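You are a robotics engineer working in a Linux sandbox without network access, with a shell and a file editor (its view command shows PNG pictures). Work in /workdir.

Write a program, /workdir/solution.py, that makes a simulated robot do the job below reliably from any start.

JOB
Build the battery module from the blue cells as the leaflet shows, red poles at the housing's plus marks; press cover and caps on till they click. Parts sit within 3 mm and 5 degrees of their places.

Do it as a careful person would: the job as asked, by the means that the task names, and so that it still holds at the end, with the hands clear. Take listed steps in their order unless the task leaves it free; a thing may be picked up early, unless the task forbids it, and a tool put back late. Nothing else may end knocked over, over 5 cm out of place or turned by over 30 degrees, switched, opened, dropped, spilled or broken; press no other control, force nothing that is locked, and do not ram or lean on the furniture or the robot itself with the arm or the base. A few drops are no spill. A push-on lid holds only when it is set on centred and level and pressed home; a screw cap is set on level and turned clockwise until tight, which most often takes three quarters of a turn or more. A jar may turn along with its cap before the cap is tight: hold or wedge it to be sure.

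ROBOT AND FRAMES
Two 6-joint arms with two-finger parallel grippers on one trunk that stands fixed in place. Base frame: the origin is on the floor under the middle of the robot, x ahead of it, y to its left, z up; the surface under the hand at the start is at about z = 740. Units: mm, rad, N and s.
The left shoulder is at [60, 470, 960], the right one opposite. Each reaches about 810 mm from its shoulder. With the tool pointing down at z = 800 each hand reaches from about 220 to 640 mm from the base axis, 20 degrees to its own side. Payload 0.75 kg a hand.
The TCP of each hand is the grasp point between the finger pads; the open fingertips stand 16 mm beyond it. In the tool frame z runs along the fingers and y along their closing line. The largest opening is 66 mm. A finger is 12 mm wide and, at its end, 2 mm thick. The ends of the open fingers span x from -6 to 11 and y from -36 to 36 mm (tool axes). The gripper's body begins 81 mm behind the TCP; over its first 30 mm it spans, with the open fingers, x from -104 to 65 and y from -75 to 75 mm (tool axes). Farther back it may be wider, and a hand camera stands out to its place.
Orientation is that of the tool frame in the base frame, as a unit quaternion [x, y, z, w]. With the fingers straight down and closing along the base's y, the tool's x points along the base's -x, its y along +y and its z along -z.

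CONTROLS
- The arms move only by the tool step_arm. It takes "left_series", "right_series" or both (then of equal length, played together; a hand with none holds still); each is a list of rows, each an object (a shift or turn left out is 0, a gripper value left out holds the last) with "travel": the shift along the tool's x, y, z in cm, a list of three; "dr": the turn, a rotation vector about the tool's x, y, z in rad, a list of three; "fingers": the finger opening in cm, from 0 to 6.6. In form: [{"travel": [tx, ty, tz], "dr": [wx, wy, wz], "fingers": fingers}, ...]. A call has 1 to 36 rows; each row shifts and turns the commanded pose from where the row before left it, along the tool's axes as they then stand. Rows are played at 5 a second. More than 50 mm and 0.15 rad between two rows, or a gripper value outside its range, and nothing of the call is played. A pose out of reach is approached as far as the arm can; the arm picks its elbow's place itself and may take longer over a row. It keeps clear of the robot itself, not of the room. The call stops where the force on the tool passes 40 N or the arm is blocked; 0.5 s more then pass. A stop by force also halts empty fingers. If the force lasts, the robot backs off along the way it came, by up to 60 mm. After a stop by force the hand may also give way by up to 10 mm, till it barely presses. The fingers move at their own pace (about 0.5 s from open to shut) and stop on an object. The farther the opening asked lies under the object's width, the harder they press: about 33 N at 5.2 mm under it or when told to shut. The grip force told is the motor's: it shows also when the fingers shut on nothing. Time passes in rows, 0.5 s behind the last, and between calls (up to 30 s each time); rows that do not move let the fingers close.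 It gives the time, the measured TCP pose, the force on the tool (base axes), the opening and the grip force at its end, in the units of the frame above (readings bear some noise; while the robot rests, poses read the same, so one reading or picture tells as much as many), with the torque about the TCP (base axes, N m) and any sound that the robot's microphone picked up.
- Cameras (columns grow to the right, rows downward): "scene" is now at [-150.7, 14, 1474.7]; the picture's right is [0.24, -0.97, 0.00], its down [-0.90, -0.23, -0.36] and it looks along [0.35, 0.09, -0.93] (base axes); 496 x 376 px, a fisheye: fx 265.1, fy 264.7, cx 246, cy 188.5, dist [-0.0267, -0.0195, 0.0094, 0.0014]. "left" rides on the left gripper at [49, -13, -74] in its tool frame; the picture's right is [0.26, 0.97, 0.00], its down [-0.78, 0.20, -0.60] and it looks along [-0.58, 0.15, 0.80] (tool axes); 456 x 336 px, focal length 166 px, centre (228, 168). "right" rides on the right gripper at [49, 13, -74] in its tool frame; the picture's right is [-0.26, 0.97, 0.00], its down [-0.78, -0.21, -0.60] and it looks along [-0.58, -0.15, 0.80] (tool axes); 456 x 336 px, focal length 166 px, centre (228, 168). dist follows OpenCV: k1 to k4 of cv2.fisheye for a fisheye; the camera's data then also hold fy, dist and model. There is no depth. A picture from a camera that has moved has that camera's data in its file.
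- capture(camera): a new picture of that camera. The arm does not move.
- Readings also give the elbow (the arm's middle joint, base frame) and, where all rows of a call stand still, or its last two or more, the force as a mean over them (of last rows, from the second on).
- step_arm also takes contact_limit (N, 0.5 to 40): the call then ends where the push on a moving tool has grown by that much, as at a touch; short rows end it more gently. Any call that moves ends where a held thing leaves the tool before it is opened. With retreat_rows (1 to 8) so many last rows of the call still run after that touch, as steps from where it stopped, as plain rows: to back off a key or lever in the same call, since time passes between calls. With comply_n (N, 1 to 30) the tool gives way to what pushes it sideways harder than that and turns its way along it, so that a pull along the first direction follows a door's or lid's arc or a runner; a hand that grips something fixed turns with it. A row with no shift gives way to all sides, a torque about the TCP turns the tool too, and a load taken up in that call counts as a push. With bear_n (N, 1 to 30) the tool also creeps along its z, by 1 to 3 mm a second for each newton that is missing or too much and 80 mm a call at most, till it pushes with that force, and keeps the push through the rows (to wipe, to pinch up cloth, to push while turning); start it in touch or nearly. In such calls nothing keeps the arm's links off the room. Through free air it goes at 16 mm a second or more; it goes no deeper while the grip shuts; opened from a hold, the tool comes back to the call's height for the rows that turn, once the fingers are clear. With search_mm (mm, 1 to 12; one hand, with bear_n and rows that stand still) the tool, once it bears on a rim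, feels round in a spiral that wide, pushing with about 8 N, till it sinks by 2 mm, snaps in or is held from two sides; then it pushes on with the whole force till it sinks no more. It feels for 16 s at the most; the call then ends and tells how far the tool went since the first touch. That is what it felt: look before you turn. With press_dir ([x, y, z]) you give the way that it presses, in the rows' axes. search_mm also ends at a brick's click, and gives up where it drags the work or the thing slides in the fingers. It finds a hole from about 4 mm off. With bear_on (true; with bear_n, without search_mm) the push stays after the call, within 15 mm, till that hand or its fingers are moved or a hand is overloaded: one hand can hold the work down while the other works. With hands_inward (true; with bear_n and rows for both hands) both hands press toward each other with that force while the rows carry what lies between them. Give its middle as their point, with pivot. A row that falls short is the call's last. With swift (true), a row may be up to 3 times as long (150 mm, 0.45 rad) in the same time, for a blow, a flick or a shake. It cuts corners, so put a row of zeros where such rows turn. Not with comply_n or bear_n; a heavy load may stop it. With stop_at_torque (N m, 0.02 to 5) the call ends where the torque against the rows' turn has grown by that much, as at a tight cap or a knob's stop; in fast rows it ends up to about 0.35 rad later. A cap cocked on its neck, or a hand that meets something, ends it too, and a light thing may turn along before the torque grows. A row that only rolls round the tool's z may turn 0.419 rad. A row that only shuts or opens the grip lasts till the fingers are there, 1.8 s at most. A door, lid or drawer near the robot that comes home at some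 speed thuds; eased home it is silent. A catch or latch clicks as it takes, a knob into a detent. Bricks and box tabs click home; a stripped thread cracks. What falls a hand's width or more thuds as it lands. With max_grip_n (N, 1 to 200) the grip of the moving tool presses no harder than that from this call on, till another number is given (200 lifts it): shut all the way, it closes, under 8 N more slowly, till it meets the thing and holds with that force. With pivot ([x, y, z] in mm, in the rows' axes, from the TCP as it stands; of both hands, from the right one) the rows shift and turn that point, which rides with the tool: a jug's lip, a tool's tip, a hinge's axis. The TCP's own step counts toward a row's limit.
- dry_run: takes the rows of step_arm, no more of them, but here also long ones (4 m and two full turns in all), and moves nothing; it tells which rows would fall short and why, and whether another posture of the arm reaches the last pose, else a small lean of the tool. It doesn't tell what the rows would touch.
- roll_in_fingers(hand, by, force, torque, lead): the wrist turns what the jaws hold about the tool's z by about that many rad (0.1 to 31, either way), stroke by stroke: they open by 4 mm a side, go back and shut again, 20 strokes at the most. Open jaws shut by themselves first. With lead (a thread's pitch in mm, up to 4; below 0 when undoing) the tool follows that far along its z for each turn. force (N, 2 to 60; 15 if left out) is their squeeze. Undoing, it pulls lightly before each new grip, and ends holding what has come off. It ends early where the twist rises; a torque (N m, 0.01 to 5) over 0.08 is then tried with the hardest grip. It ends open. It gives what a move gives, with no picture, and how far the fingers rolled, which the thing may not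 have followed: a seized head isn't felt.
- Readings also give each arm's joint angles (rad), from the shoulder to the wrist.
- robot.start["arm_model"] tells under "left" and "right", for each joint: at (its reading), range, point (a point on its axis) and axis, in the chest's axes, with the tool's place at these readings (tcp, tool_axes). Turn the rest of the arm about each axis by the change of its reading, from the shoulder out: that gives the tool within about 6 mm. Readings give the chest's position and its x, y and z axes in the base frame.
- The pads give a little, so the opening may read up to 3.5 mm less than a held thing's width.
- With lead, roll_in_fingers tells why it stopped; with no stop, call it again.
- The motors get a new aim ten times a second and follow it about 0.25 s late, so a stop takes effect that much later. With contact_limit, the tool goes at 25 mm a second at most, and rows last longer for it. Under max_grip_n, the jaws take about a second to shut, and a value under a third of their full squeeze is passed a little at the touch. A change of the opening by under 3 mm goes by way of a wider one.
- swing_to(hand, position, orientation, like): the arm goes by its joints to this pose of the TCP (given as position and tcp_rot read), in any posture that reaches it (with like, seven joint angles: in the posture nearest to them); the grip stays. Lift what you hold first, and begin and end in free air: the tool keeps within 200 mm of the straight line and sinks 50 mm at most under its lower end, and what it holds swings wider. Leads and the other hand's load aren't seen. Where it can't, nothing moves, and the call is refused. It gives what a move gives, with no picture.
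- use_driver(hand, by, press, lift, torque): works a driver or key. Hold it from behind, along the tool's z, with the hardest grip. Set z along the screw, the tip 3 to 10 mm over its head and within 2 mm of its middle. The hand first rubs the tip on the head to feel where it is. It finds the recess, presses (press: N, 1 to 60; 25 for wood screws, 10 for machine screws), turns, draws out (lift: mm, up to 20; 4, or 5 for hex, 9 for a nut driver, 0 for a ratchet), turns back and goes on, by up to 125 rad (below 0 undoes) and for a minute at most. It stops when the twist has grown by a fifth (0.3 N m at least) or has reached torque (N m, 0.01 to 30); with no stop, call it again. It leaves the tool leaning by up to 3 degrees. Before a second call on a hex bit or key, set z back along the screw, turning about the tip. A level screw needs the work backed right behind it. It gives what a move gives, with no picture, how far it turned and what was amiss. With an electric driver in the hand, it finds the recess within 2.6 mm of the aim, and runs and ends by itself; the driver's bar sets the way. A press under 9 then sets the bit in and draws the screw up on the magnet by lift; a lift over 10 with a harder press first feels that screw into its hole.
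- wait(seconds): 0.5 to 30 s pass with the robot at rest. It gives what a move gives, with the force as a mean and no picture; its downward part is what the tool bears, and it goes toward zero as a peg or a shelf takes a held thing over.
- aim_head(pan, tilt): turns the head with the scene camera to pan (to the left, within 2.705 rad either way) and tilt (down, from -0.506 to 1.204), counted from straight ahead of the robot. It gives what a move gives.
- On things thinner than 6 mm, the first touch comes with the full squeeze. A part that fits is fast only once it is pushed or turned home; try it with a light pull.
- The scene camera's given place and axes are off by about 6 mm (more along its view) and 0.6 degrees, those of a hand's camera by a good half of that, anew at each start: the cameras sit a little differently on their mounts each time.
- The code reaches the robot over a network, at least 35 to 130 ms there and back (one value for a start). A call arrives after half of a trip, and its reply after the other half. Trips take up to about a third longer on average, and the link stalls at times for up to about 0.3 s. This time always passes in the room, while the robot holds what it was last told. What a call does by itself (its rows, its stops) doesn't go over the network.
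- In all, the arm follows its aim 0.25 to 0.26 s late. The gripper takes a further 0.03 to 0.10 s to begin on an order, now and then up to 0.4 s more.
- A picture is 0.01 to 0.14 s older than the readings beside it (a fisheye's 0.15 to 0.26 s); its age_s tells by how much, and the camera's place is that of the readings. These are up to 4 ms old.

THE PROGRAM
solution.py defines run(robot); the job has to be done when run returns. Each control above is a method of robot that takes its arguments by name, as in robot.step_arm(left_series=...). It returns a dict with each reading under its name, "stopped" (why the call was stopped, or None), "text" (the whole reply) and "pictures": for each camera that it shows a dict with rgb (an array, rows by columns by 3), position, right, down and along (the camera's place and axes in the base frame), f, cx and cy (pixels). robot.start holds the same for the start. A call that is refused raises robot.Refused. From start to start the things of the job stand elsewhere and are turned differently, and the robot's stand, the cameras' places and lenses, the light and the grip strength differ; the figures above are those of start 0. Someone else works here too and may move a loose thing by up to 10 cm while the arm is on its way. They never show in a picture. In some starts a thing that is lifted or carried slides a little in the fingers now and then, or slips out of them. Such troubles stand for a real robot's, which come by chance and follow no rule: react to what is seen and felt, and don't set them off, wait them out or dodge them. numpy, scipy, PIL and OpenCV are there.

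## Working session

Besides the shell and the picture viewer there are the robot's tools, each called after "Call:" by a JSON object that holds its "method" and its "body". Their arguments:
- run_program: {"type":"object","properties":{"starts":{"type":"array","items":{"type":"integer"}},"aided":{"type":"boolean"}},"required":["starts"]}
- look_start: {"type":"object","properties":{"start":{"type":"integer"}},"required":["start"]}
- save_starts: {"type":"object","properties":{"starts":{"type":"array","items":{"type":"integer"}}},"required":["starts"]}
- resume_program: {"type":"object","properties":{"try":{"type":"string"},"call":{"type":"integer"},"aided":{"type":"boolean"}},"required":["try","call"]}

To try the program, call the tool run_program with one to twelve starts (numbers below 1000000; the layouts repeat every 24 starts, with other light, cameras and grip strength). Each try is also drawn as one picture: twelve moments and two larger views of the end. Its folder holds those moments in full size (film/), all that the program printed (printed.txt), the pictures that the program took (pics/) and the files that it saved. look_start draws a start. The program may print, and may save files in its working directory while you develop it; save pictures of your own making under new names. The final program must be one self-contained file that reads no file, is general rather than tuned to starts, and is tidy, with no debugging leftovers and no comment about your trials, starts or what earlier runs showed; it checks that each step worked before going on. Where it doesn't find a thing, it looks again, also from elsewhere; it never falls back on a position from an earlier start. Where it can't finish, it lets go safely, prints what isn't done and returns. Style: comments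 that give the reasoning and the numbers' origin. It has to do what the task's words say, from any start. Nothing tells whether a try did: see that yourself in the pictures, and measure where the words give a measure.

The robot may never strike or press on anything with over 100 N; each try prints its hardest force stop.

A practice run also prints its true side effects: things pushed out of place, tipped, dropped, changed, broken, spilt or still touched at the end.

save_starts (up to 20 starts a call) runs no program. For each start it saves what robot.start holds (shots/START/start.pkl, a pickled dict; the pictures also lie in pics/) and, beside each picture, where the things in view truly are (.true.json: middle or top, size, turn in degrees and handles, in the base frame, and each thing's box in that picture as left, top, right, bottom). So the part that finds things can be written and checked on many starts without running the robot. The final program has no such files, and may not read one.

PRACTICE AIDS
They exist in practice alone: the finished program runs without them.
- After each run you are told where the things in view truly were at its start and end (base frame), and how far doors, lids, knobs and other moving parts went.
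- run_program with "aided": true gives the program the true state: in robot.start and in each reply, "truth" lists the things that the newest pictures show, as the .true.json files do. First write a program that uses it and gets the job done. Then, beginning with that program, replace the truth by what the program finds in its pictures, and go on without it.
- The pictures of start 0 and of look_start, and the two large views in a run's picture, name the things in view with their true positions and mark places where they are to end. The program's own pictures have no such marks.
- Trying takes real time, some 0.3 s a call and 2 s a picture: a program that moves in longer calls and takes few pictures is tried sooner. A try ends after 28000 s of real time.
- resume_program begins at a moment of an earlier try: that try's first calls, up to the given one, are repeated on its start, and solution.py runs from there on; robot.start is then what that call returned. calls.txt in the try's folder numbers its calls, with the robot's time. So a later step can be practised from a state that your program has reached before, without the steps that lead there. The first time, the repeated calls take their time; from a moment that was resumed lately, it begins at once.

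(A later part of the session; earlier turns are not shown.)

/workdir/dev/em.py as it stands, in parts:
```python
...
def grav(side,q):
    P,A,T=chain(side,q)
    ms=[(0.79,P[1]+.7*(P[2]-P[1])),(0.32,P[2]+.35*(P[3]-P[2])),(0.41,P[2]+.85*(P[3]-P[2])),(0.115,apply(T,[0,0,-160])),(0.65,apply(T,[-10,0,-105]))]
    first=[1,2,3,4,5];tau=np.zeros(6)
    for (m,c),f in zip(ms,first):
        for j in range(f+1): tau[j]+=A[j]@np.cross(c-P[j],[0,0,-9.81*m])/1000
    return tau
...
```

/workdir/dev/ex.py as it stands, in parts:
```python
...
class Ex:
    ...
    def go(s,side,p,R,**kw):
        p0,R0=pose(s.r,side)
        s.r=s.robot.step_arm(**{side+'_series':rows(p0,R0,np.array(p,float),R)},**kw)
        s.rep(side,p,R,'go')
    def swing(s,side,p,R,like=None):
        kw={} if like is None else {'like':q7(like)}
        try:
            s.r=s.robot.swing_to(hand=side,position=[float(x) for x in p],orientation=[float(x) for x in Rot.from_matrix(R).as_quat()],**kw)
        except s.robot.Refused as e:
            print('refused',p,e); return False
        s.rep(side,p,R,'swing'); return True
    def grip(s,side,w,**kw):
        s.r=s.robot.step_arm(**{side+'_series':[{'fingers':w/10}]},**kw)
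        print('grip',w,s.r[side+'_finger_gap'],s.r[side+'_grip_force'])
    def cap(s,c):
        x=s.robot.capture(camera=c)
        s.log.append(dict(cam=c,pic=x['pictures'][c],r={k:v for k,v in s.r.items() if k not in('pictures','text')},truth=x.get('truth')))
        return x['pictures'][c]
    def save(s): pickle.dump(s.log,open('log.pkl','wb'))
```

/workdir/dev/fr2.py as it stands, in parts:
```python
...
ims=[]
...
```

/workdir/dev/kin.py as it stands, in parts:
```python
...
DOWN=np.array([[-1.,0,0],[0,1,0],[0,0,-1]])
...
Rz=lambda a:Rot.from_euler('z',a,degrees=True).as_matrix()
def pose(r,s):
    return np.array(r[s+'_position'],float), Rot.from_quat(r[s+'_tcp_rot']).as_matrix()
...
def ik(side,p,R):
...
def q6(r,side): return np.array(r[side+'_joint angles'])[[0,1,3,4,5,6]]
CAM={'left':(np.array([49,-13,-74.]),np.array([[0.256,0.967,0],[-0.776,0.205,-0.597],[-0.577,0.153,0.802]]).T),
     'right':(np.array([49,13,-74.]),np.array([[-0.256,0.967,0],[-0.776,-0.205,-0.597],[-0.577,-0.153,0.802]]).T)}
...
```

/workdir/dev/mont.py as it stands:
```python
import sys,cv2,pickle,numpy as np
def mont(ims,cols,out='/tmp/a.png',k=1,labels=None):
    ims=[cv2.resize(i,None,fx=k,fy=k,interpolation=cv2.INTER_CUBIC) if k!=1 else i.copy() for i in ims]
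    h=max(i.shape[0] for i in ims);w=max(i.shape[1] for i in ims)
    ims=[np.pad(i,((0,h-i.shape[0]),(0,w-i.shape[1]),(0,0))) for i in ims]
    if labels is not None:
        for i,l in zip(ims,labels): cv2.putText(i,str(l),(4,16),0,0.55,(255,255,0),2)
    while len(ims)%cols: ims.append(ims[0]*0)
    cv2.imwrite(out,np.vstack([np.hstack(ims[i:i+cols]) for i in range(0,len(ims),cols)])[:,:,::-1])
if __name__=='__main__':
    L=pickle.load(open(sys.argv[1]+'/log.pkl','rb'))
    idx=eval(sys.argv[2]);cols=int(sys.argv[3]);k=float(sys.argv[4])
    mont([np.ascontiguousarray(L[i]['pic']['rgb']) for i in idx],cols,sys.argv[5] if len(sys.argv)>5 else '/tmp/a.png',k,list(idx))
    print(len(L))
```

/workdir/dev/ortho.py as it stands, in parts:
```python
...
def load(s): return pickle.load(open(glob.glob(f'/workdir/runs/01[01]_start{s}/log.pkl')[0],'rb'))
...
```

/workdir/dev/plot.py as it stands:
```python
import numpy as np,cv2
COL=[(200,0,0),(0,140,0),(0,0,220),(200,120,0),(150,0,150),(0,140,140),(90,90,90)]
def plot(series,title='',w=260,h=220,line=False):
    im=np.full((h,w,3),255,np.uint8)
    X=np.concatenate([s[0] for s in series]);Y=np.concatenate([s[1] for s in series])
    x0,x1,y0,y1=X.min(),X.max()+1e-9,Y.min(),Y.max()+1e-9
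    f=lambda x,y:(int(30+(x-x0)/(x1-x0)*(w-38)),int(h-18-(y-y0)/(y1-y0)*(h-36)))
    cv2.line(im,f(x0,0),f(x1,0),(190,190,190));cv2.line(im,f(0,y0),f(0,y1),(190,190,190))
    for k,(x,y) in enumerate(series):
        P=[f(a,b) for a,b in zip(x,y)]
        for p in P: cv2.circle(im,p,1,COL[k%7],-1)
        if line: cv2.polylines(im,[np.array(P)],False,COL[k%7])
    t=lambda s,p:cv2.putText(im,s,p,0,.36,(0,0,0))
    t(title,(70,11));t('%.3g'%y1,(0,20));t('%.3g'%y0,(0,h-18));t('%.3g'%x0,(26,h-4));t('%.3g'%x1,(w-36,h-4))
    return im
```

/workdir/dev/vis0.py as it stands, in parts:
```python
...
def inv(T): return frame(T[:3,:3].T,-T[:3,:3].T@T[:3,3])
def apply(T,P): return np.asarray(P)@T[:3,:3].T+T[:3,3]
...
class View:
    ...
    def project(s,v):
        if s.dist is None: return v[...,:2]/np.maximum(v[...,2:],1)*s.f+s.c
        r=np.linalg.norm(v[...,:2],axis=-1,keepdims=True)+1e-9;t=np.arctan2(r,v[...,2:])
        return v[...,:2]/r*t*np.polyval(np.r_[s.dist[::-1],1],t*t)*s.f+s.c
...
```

View /tmp/a.png

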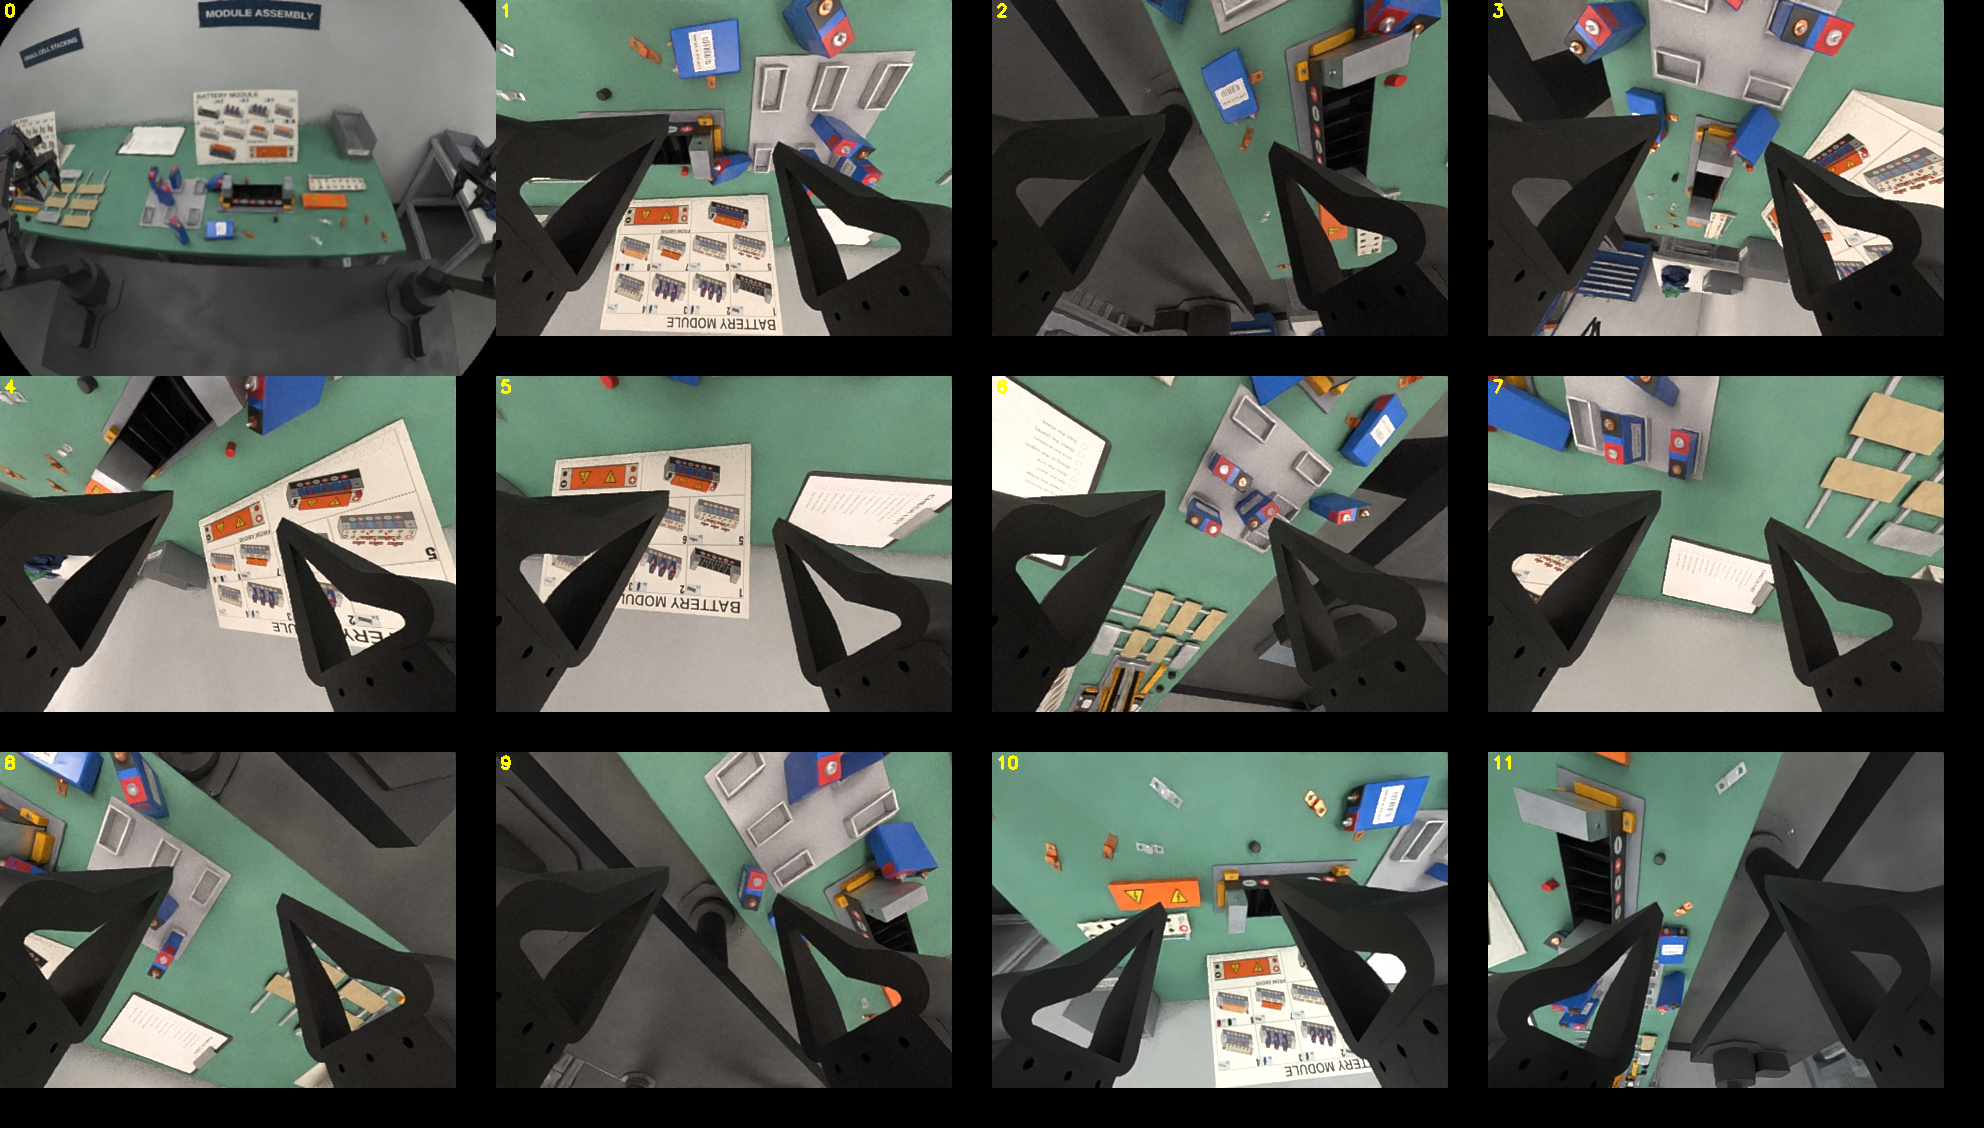

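View /tmp/b.png

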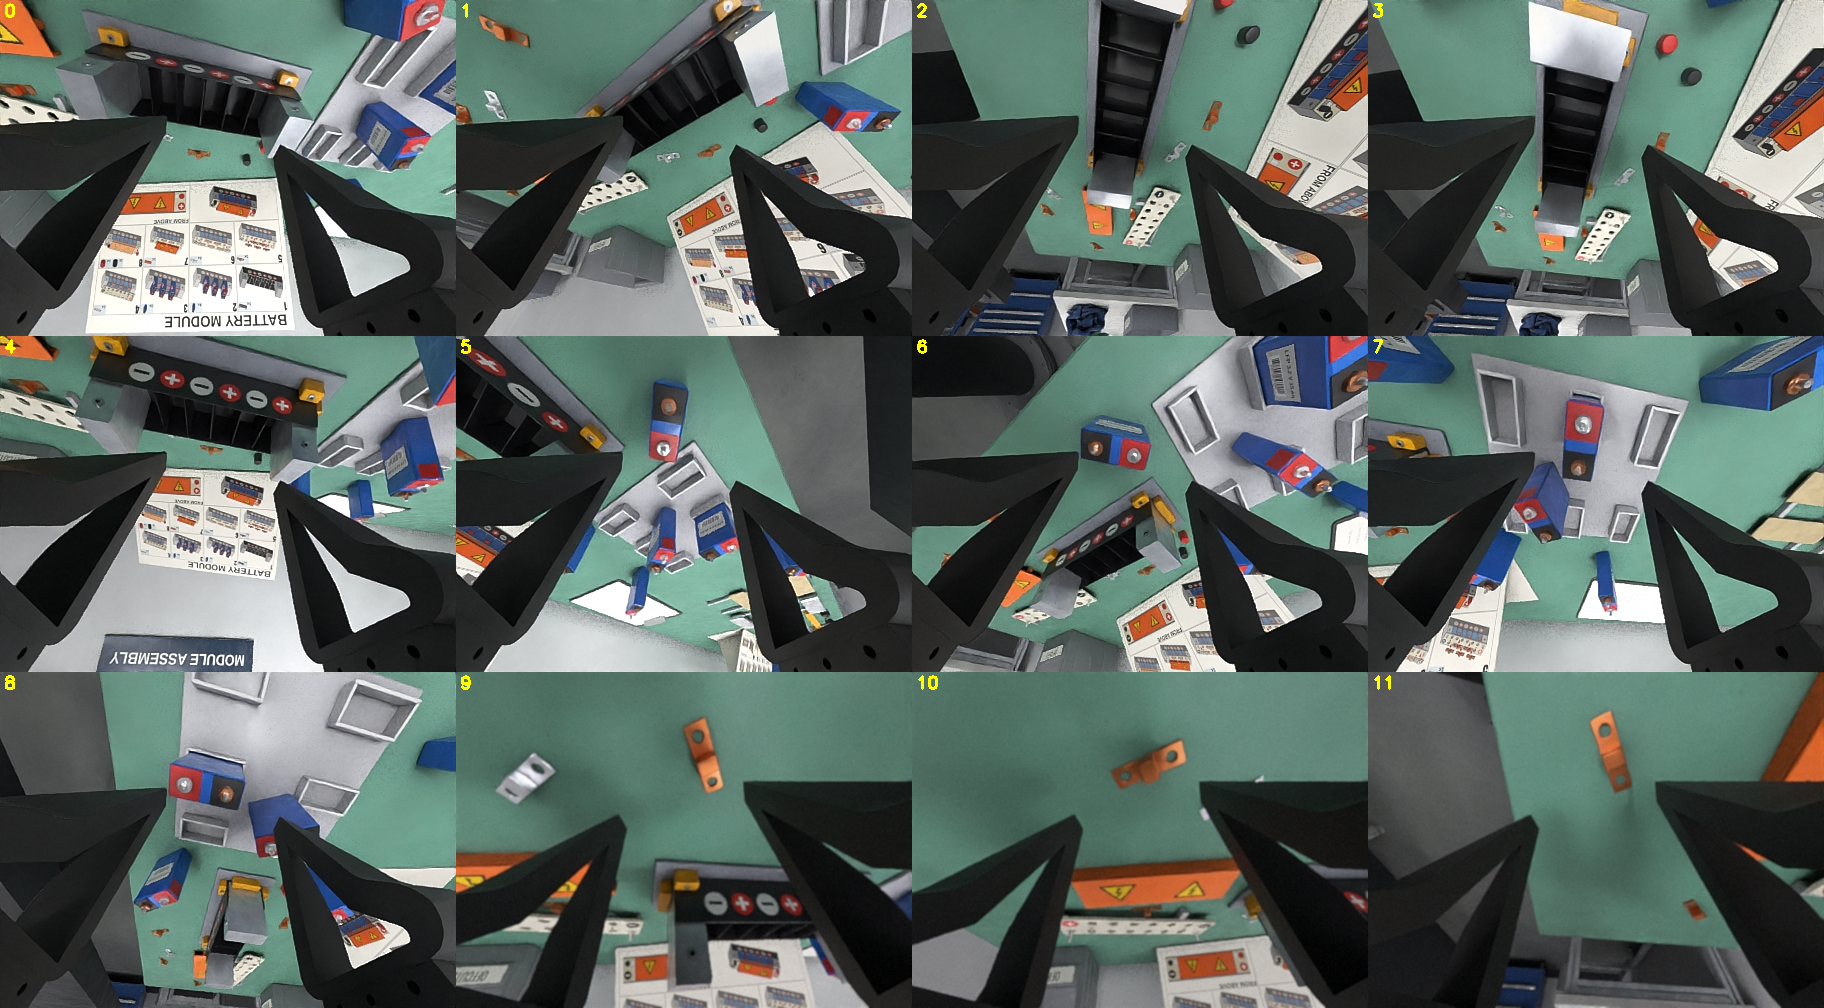

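```bash
cd /workdir/dev; ls ../runs/004_start3 ../runs/004_start3/pics ../runs/005_start11 ../runs/005_start11/pics; python3 - <<'E'
import pickle,numpy as np
from mont import mont
L=pickle.load(open('../runs/005_start11/log.pkl','rb'))
for i,l in enumerate(L): print(i,l['cam'],l['r']['left_position'],l['r']['right_position'],l['r']['left_finger_gap'],l['r']['right_finger_gap'])
mont([np.ascontiguousarray(l['pic']['rgb']) for l in L][:12],4,labels=range(12))
E
cat fr3.py fr2.py fr.py
```

```text
../runs/004_start3:
calls.txt
film
film.png
pics
printed.txt
solution.py

../runs/004_start3/pics:
000_left.json
000_left.png
000_right.json
000_right.png
000_scene.json
000_scene.png
007_right.json
007_right.png
009_right.json
009_right.png
011_right.json
011_right.png
013_right.json
013_right.png
015_right.json
015_right.png
018_scene.json
018_scene.png

../runs/005_start11:
calls.txt
film
film.png
log.pkl
pics
printed.txt
solution.py

../runs/005_start11/pics:
000_left.json
000_left.png
000_right.json
000_right.png
000_scene.json
000_scene.png
004_right.json
004_right.png
006_right.json
006_right.png
008_right.json
008_right.png
010_right.json
010_right.png
013_right.json
013_right.png
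015_right.json
015_right.png
017_right.json
017_right.png
0 right [348.6, 449.9, 1045.1] [558.2, -104.6, 948.0] 65.9 65.9
1 right [348.5, 449.8, 1045.0] [638.8, -230.5, 937.1] 65.9 65.9
2 right [348.4, 449.9, 1044.9] [637.2, -132.6, 946.2] 65.9 65.9
3 right [348.8, 449.9, 1044.7] [625.8, -30.8, 943.6] 65.9 65.9
4 right [348.7, 449.9, 1044.6] [609.4, -32.2, 880.7] 65.9 65.9
5 right [348.7, 449.9, 1044.6] [596.8, -109.2, 875.9] 65.9 65.9
6 right [348.6, 449.9, 1044.5] [606.1, -229.0, 868.8] 65.9 65.9
from em import *
L=pickle.load(open(sys.argv[1]+'/log.pkl','rb'))
for side in('left','right'):
    C=np.array([l['Q'][side] for l in L]);Q=np.array([q6(l['r'],side) for l in L]);tag=np.array([l['tag'] for l in L])
    E=[]
    for l in L:
        p,R=pose(l['r'],side);pc,Rc=fk(side,l['Q'][side]);E.append(np.r_[p-pc,np.degrees(Rot.from_matrix(R@Rc.T).as_rotvec())])
    E=np.array(E)
    for a,b in((6,26),(37,48),(59,70)):
        e=E[a:b];d=(Q-C)[a:b]*1e3
        print(side,a,b,'mean',e.mean(0),'sd',e.std(0),'| q',d.mean(0),d.std(0))
    e=np.vstack([(Q-C)[a:b]-(Q-C)[a:b].mean(0) for a,b in((6,26),(37,48),(59,70))])
    print(np.corrcoef(e.T));print('lag1',[np.corrcoef(e[1:,j],e[:-1,j])[0,1].round(2) for j in range(6)])
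    print('dither',E[tag=='dither'].mean(0),E[tag=='dither'].std(0),(Q-C)[tag=='dither'].mean(0)*1e3,(Q-C)[tag=='dither'].std(0)*1e3)
    print(np.c_[E[:12],(Q-C)[:12]*1e3]);print(np.c_[E[74:86],(Q-C)[74:86]*1e3])
print([l['r']['time_s'] for l in L[:12]])
from em import *
from plot import plot
from mont import mont
L=pickle.load(open(sys.argv[1]+'/log.pkl','rb'))
ims=[]
for side in('left','right'):
    C=np.array([l['Q'][side] for l in L]);Q=np.array([q6(l['r'],side) for l in L]);tag=np.array([l['tag'] for l in L])
    for j in range(6): ims.append(plot([((C[:74,j]-C[0,j])*1e3,(Q[:74,j]-C[0,j])*1e3)],f'{side} j{j+1}',line=True))
    for j in range(6): ims.append(plot([(np.arange(len(C)),(Q[:,j]-C[:,j])*1e3)],f'{side} err j{j+1}',line=True))
mont(ims,6)
from em import *
from plot import plot
from mont import mont
A=[]
for s in (4,1,5,8,14,29):
    st=pickle.load(open(f'../runs/007_start{s}/steps.pkl','rb'));E=[]
    for side in('left','right'):
        sw=[x for x in st if x['side']==side]
        qp=None
        for a,x in zip(sw[::2],sw[1::2]):
            q=q6(x['r'],side);qc=min(ik(side,x['p'],x['R']),key=lambda a:np.abs(a-q).max())
            if qp is not None: E.append((q-qc,qc-qp,grav(side,q),q-q6(a['r'],side),np.full(6,a['tag']=='big')))
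            qp=qc
    E=np.array(E);A.append(E);print(s,np.abs(E[:,3]).max(0)*1e3)
ims=[]
for j in range(6): ims.append(plot([(E[E[:,4,j]>0,1,j],E[E[:,4,j]>0,0,j]*1e3) for E in A],f'j{j+1} err vs big move'))
for j in range(6): ims.append(plot([(E[E[:,4,j]==0,1,j]*1e3,E[E[:,4,j]==0,0,j]*1e3) for E in A],'err vs small move'))
for j in range(6): ims.append(plot([(E[:,2,j],E[:,0,j]*1e3) for E in A],'err vs tau'))
mont(ims,6)
```

View /tmp/a.png

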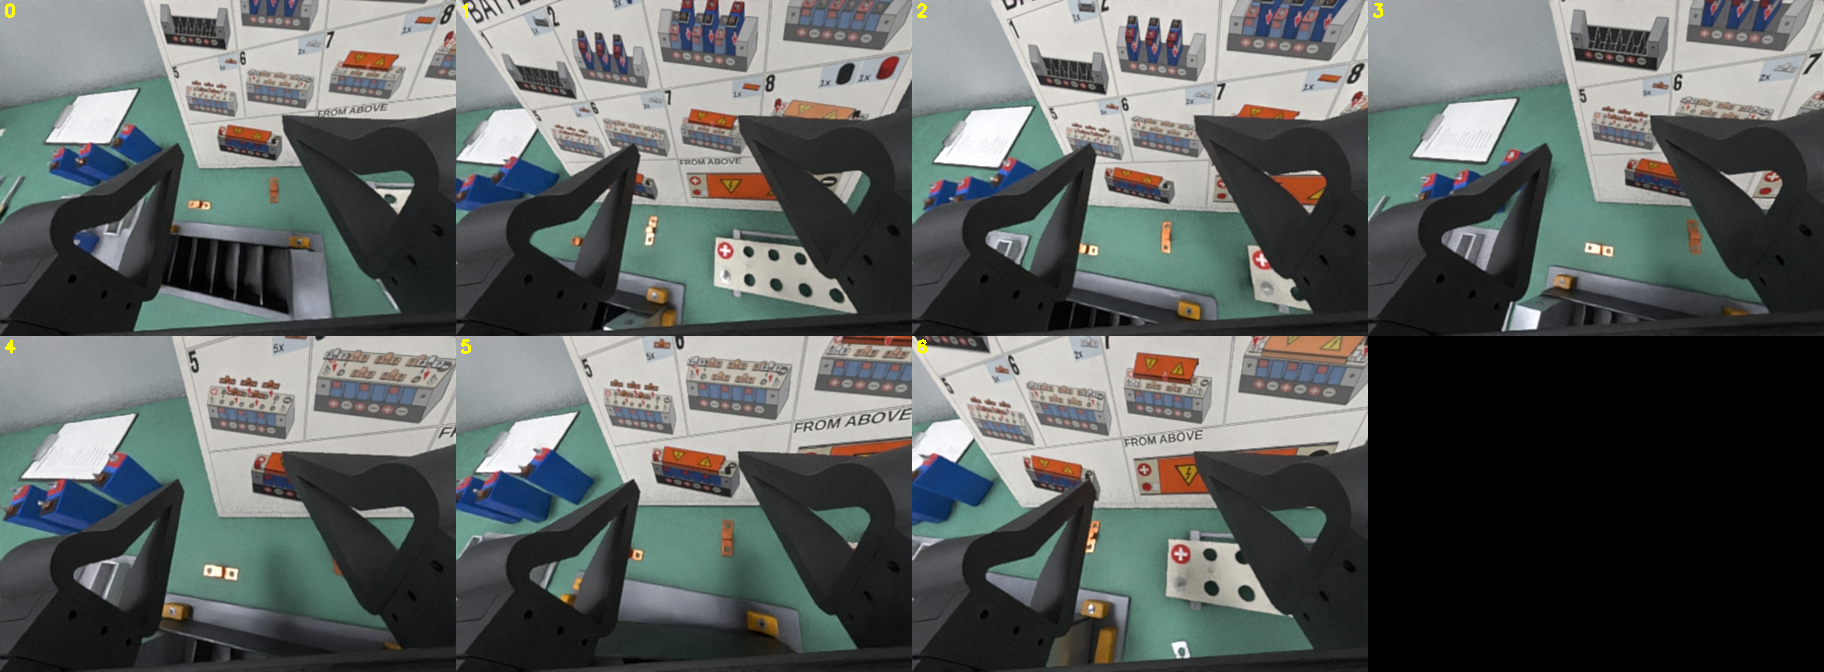

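```bash
cd /workdir; cp solution.py dev/survey_run.py; cat > solution.py <<'E'
import sys; sys.path.insert(0,'/workdir/dev')
from ex import *
def run(robot):
    e=Ex(robot)
    for side,g in(('left',1),('right',-1)):
        e.go(side,[220,g*560,1080],Rz(g*30)@DOWN)
    # observer: the free upper part of the picture looks level at the other gripper
    c,Rc=CAM['right'];Rc=Rot.from_matrix(Rc).as_matrix()
    look=np.array([np.cos(1.2),np.sin(1.2),0]);tgt=np.array([430,120,1050.])
    best=None
    for up in (1,-1):
        side_=np.cross([0,0,up],look)
        a=np.radians(31);along=np.cos(a)*look+np.sin(a)*side_;down=-np.sin(a)*look+np.cos(a)*side_
        Rw=np.array([np.cross(down,along),down,along]).T@Rc.T
        p=tgt-look*240-Rw@c
        qs=ik('right',p,Rw);print(up,p,qs)
        if qs and (best is None or p[0]>best[0][0]): best=(p,Rw,qs[0])
    e.swing('left',tgt-[0,0,65],Rz(-60)@DOWN)
    e.swing('right',*best)
    for w in (66,0):
        e.grip('left',w)
        for k in range(8):
            e.cap('right')
            if k<7:
                s=1 if w else -1
                e.r=robot.step_arm(left_series=[{'dr':[0,0,s*np.pi/8]}]*2+[{}]*2)
                print(q6(e.r,'left'))
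        if w==66: pass
    e.save()
E
cd dev; python3 - <<'E'
from kin import *
print(ik('left',np.array([430,120,985.]),Rz(-60)@DOWN),ik('left',np.array([430,120,985.]),Rz(120)@DOWN),ik('left',np.array([430,120,985.]),Rz(30)@DOWN))
c,Rc=CAM['right'];Rc=Rot.from_matrix(Rc).as_matrix()
look=np.array([np.cos(1.2),np.sin(1.2),0]);tgt=np.array([430,120,1050.])
for up in (1,-1):
        side_=np.cross([0,0,up],look)
        a=np.radians(31);along=np.cos(a)*look+np.sin(a)*side_;down=-np.sin(a)*look+np.cos(a)*side_
        Rw=np.array([np.cross(down,along),down,along]).T@Rc.T
        p=tgt-look*240-Rw@c
        print(p,Rw[:,2],ik('right',p,Rw))
E
```

```text
[array([ 0.75762753,  0.55798398,  1.00695696, -0.        ,  1.5766517 ,
       -0.28957002])] [array([ 0.75762753,  0.55798398,  1.00695696, -0.        ,  1.5766517 ,
        2.85202263])] [array([ 0.75762753,  0.55798398,  1.00695696, -0.        ,  1.5766517 ,
        1.2812263 ])]
[ 331.29931368  -14.76079336 1050.01554609] [ 4.52382751e-01  8.91823860e-01 -2.21437393e-04] [array([0.99233714, 0.15426596, 2.13396049, 2.97657603, 0.72398871,
       1.43618885]), array([ 0.99233714,  0.15426596,  2.13396049, -0.16501662, -0.72398871,
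       -1.70540381])]
[ 411.75531172  -46.04044163 1049.98445391] [2.68809983e-01 9.63193202e-01 2.21437393e-04] [array([ 0.66049288,  0.27686554,  1.94734817,  2.2575785 ,  0.87939645,
       -1.1683785 ]), array([ 0.66049288,  0.27686554,  1.94734817, -0.88401415, -0.87939645,
        1.97321416])]
```

```bash
cd /workdir; sed -i "s/e.swing('left',tgt-\[0,0,65\],Rz(-60)@DOWN)/e.swing('left',tgt-[0,0,65],Rz(114)@DOWN,like=[.75,.55,1,0,1.57,2.75])/" solution.py; grep swing solution.py
```

```text
    e.swing('left',tgt-[0,0,65],Rz(114)@DOWN,like=[.75,.55,1,0,1.57,2.75])
    e.swing('right',*best)
```

Call:
{"method": "run_program", "body": {"starts": [4], "aided": true}}

```text
start 4: the program ran to its end; ended at 33 s after 36 calls; force stops 0; side effects: none; picture: runs/012_start4/film.png
truly, at the start (base frame, mm): blue cell middle [345.0, 220.0, 797.0], turned -90.0 degrees; blue cell middle [360.0, 270.0, 797.0], turned -99.0 degrees; blue cell middle [407.0, 456.0, 791.0], turned 139.0 degrees; blue cell middle [485.0, 220.0, 797.0], turned -90.0 degrees; blue cell middle [586.0, 285.0, 791.0], turned 51.0 degrees; blue cell middle [581.0, 416.0, 791.0], turned -33.0 degrees; busbar carrier middle [411.0, -397.0, 756.0], turned 178.0 degrees; copper strap middle [252.0, -353.0, 745.0], turned 70.0 degrees; copper strap middle [303.0, -153.0, 745.0], turned 42.0 degrees; copper strap middle [308.0, -248.0, 745.0], turned 111.0 degrees; copper strap middle [332.0, -79.0, 745.0], turned -141.0 degrees; copper strap middle [264.0, -54.0, 745.0], turned -78.0 degrees; silver strap middle [318.0, 123.0, 745.0], turned 149.0 degrees; silver strap middle [324.0, 17.0, 745.0], turned -16.0 degrees; busbar cover middle [395.0, -254.0, 748.0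], turned 88.0 degrees; red pole cap middle [557.0, -112.0, 750.0], turned 30.0 degrees
truly, at the end (base frame, mm): blue cell middle [345.0, 220.0, 797.0], turned -90.0 degrees; blue cell middle [360.0, 270.0, 797.0], turned -99.0 degrees; blue cell middle [407.0, 456.0, 791.0], turned 139.0 degrees; blue cell middle [485.0, 220.0, 797.0], turned -90.0 degrees; blue cell middle [586.0, 285.0, 791.0], turned 51.0 degrees; blue cell middle [581.0, 416.0, 791.0], turned -33.0 degrees; busbar carrier middle [411.0, -397.0, 756.0], turned 178.0 degrees; copper strap middle [303.0, -153.0, 745.0], turned 42.0 degrees; copper strap middle [332.0, -79.0, 745.0], turned -141.0 degrees; copper strap middle [264.0, -54.0, 745.0], turned -78.0 degrees; silver strap middle [318.0, 123.0, 745.0], turned 149.0 degrees; silver strap middle [324.0, 17.0, 745.0], turned -16.0 degrees; busbar cover middle [395.0, -254.0, 748.0], turned 88.0 degrees; black pole cap middle [326.0, 80.0, 750.0], turned 76.0 degrees; module housing middle [435.0, 0.0, 793.0], turned -90.0 degrees; module leaflet middle [732.0, -48.0, 873.0], turned -100.0 degrees
go left goal [ 220  560 1080] err [-5.7 -3.8 -6.6] [-1.56  0.06  0.13] None [-4.7, -2.3, -5.1] q [-0.54 -0.59  2.06  0.02  1.69 -0.01] t 2.7
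go right goal [ 220 -560 1080] err [-1.2  1.1 -5.8] [ 1.5  -0.16  0.09] None [-2.8, 2.5, -5.1] q [-0.54 -0.58  2.05  0.02  1.68 -0.01] t 5.3
1 [ 331.3   -14.76 1050.02] [array([0.99, 0.15, 2.13, 2.98, 0.72, 1.44]), array([ 0.99,  0.15,  2.13, -0.17, -0.72, -1.71])]
-1 [ 411.76  -46.04 1049.98] [array([ 0.66,  0.28,  1.95,  2.26,  0.88, -1.17]), array([ 0.66,  0.28,  1.95, -0.88, -0.88,  1.97])]
swing left goal [430. 120. 985.] err [-1.5  3.6 -9.8] [1.   1.12 0.08] None [-10.2, 10.4, -3.1] q [0.75 0.56 1.03 0.   1.57 2.74] t 8.1
swing right goal [ 411.76  -46.04 1049.98] err [  0.14  -4.16 -11.98] [-1.01  1.11 -0.21] None [-5.5, -6.2, 1.7] q [ 0.65  0.29  1.97  2.25  0.88 -1.17] t 11.4
grip 66 66.0 0.0
[0.76 0.57 1.02 0.   1.58 1.97]
[0.76 0.57 1.02 0.   1.58 1.18]
[0.76 0.57 1.02 0.   1.58 0.4 ]
[ 0.76  0.57  1.02  0.    1.58 -0.39]
[ 0.76  0.57  1.02 -0.    1.57 -1.18]
[ 0.76  0.57  1.02 -0.    1.57 -1.96]
[ 0.76  0.57  1.02  0.    1.58 -2.75]
grip 0 0.0 25.6
[ 0.76  0.57  1.01 -0.    1.58 -1.97]
[ 0.76  0.57  1.02  0.    1.57 -1.19]
[ 0.76  0.57  1.02 -0.    1.57 -0.4 ]
[0.76 0.57 1.02 0.   1.58 0.38]
[0.76 0.57 1.02 0.   1.58 1.17]
[0.76 0.57 1.02 0.   1.58 1.95]
[0.76 0.57 1.02 0.   1.58 2.74]
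```

```bash
cd /workdir/dev; cat > grip1.py <<'E'
import pickle
from vis0 import *
from kin import pose
from mont import mont
L=pickle.load(open('../runs/012_start4/log.pkl','rb'));ims=[]
for l in L:
    v=View(l['pic']);p,R=pose(l['r'],'left');d=p-v.pose[:3,3];d[2]=0;D=np.linalg.norm(d);d/=D;r=np.cross(d,[0,0,1])
    U,Z=np.meshgrid(np.arange(-130,130,.55),np.arange(200,-40,-.55))
    uv=v.project(apply(inv(v.pose),p+U[...,None]*r+Z[...,None]*[0,0,1])).astype(np.float32)
    im=cv2.remap((255*(v.rgb/255.)**.6).astype(np.uint8),uv,None,cv2.INTER_CUBIC)
    for u in range(-120,130,20): cv2.line(im,(int((u+130)/.55),0),(int((u+130)/.55),999),(255,255,0) if u==0 else (0,200,255),1) if u%40==0 else 0
    for z in range(0,200,40): cv2.line(im,(0,int((200-z)/.55)),(999,int((200-z)/.55)),(0,200,255),1)
    a=R.T@d;cv2.putText(im,'view dir in tool %.0f deg D %.0f'%(np.degrees(np.arctan2(a[1],a[0])),D),(4,16),0,.5,(255,0,0),2);ims.append(im)
mont(ims[:8],4);mont(ims[8:],4,'/tmp/b.png')
E
python3 grip1.py
```

```text
(no output)
```

View /tmp/a.png

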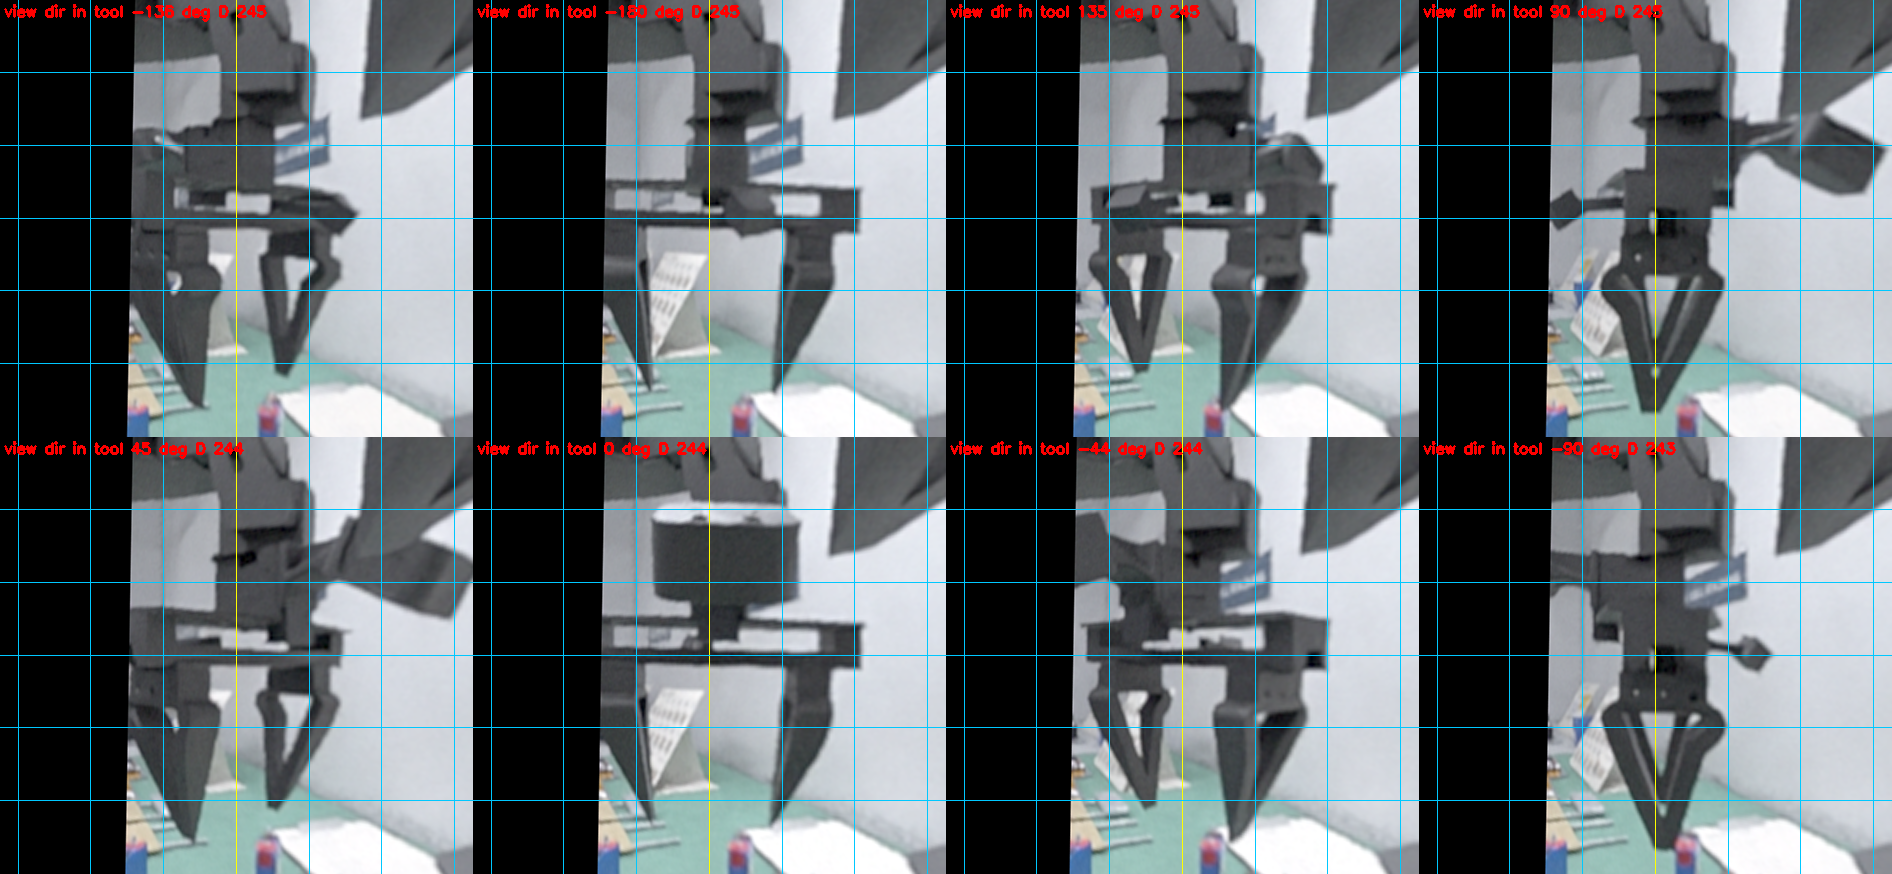

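View /tmp/b.png

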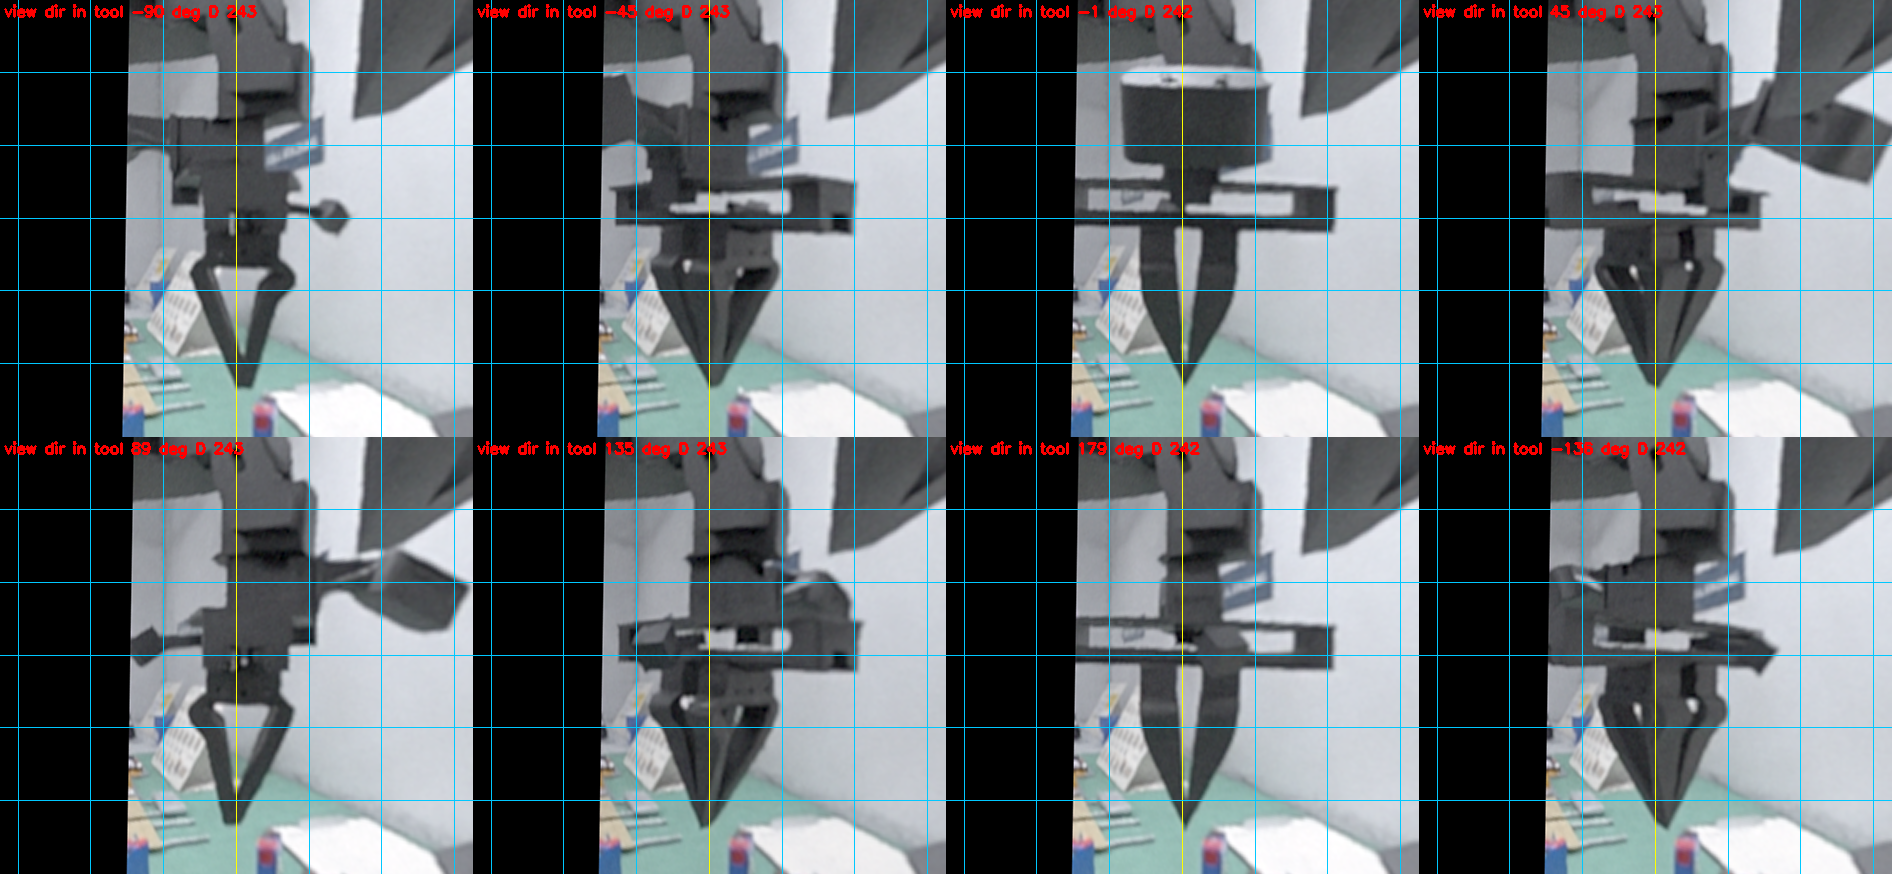

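```bash
cd /workdir/dev
cat > fr4.py <<'E'
from em import *
from plot import plot
from mont import mont
A=[]
for s in (4,1,5,8,14,29):
    st=pickle.load(open(f'../runs/007_start{s}/steps.pkl','rb'));E=[]
    for side in('left','right'):
        sw=[x for x in st if x['side']==side]
        qp=None
        for a,x in zip(sw[::2],sw[1::2]):
            q=q6(x['r'],side);qc=min(ik(side,x['p'],x['R']),key=lambda a:np.abs(a-q).max())
            if qp is not None: E.append((q-qc,q-qq,grav(side,q),q-q6(a['r'],side),np.full(6,a['tag']=='big'),np.full(6,s+(side=='left')*.5)))
            qp=qc;qq=q
    A+=E
A=np.array(A);print(len(A));ims=[]
for j in range(6):
    e,d,t=A[:,0,j]*1e3,A[:,1,j],A[:,2,j];ok=np.abs(d)>.004;sg=np.sign(d)
    X=np.c_[np.ones(len(e)),t,-sg,-sg*np.abs(t)][ok]
    if j in(0,5): X=X[:,[0,2]]
    x=np.linalg.lstsq(X,e[ok],rcond=None)[0];r=e[ok]-X@x
    print(j+1,ok.sum(),x,'res',r.std(),'tau',t.min(),t.max())
    print('    per arm f',[round(float(-(e[ok]-X[:,:-1 if j in(0,5) else 2]@x[:-1 if j in(0,5) else 2])[A[ok,5,0]==k]@sg[ok][A[ok,5,0]==k]/(A[ok,5,0]==k).sum()),1) for k in np.unique(A[:,5,0])])
    ims.append(plot([(t[ok&(sg>0)],e[ok&(sg>0)]),(t[ok&(sg<0)],e[ok&(sg<0)])],f'j{j+1}'))
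for j in range(6):
    e,d=A[:,0,j]*1e3,A[:,1,j];ims.append(plot([(np.sign(d)*np.abs(d)**.5,e)],f'j{j+1} vs sqrt move'))
mont(ims,6)
E
python3 fr4.py; python3 fr2.py ../runs/009_start4; cp /tmp/a.png /tmp/b.png; python3 fr4.py >/dev/null; cat ../runs/009_start4/solution.py
```

```text
360
1 283 [0.07 3.57] res 3.466323101810347 tau 0.0 0.0
    per arm f [4.2, 3.0, 5.2, 5.2, 2.5, 3.0, 3.0, 3.5, 2.5, 3.5, 3.9, 3.8]
2 284 [0.29 2.48 3.21 0.91] res 8.209784549778558 tau 1.787106990299586 9.16095177843738
    per arm f [10.0, 10.6, 9.4, 10.6, 8.5, 8.7, 2.8, 7.4, 8.9, 13.5, 5.4, 12.4]
3 317 [-10.57   6.18  -2.97   2.58] res 8.38872765733848 tau 2.7588082822863567 3.8975868707470793
    per arm f [6.2, 3.7, 7.3, 7.1, 3.9, 6.2, 2.9, 6.6, 2.9, 8.1, 6.3, 8.0]
4 312 [-0.32 12.5   1.95 -1.96] res 3.8582849923978597 tau -0.3351533562182598 0.392600904689349
    per arm f [0.9, 2.1, 2.3, 2.8, 2.0, 0.7, 0.2, 2.8, 1.1, 2.5, 1.2, 1.6]
5 345 [-0.54  6.9   1.55  0.47] res 5.253437736037517 tau -0.36124885594595224 0.3892713905596938
    per arm f [1.6, 0.3, 1.3, 3.0, 2.3, 0.9, 1.2, 0.7, 0.9, 3.8, 1.2, 1.7]
6 309 [-0.18  5.09] res 5.105856114309431 tau -0.004406419312353098 0.003963625867608307
    per arm f [4.4, 5.4, 6.7, 5.7, 3.6, 5.2, 4.2, 5.1, 4.1, 5.2, 5.0, 6.5]
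import sys; sys.path.insert(0,'/workdir/dev')
from ex import *
def run(robot):
    e=Ex(robot);log=[]
    Q={}
    for side,g in(('left',1),('right',-1)):
        e.go(side,[300,g*450,1050],DOWN)
    for side,g in(('left',1),('right',-1)):
        p=np.array([470,g*200,950.]);R=Rz(90*g)@Ry(20)@DOWN
        e.swing(side,p,R);q=q6(e.r,side);Q[side]=min(ik(side,p,R),key=lambda a:np.abs(a-q).max())
    def mv(dqs,tag):
        kw={}
        for side in Q:
            rw=[]
            for dq in dqs:
                p0,R0=fk(side,Q[side]);Q[side]=Q[side]+dq;p1,R1=fk(side,Q[side])
                rw+=rows(p0,R0,p1,R1,1e3,10)
            kw[side+'_series']=rw
        r=robot.step_arm(**kw)
        log.append(dict(tag=tag,Q=dict(Q),r={k:v for k,v in r.items() if k not in('pictures','truth')}))
    one=np.ones(6);Z=0*one
    for k in range(4): mv([Z],'zero')
    for sg in(1,-1,1):
        for k in range(22): mv([sg*.003*one],'ramp')
    for k in range(4): mv([Z],'zero')
    rng=np.random.default_rng(0)
    for k in range(12):
        d=rng.choice([-1,1],6)*.008
        mv([-5*d,Z]+[d]*5,'slow');mv([Z],'zero')
    for k in range(10):
        A=np.array([.012,.024,.024,.012,.012,.012])*rng.choice([-1,1],6);seq=[Z]
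        for a in(1,-.8,.6,-.45,.3,-.2,.1): seq+=[a*A]*2
        mv(list(np.diff(seq+[Z],axis=0)),'dither')
    pickle.dump(log,open('log.pkl','wb'))
```

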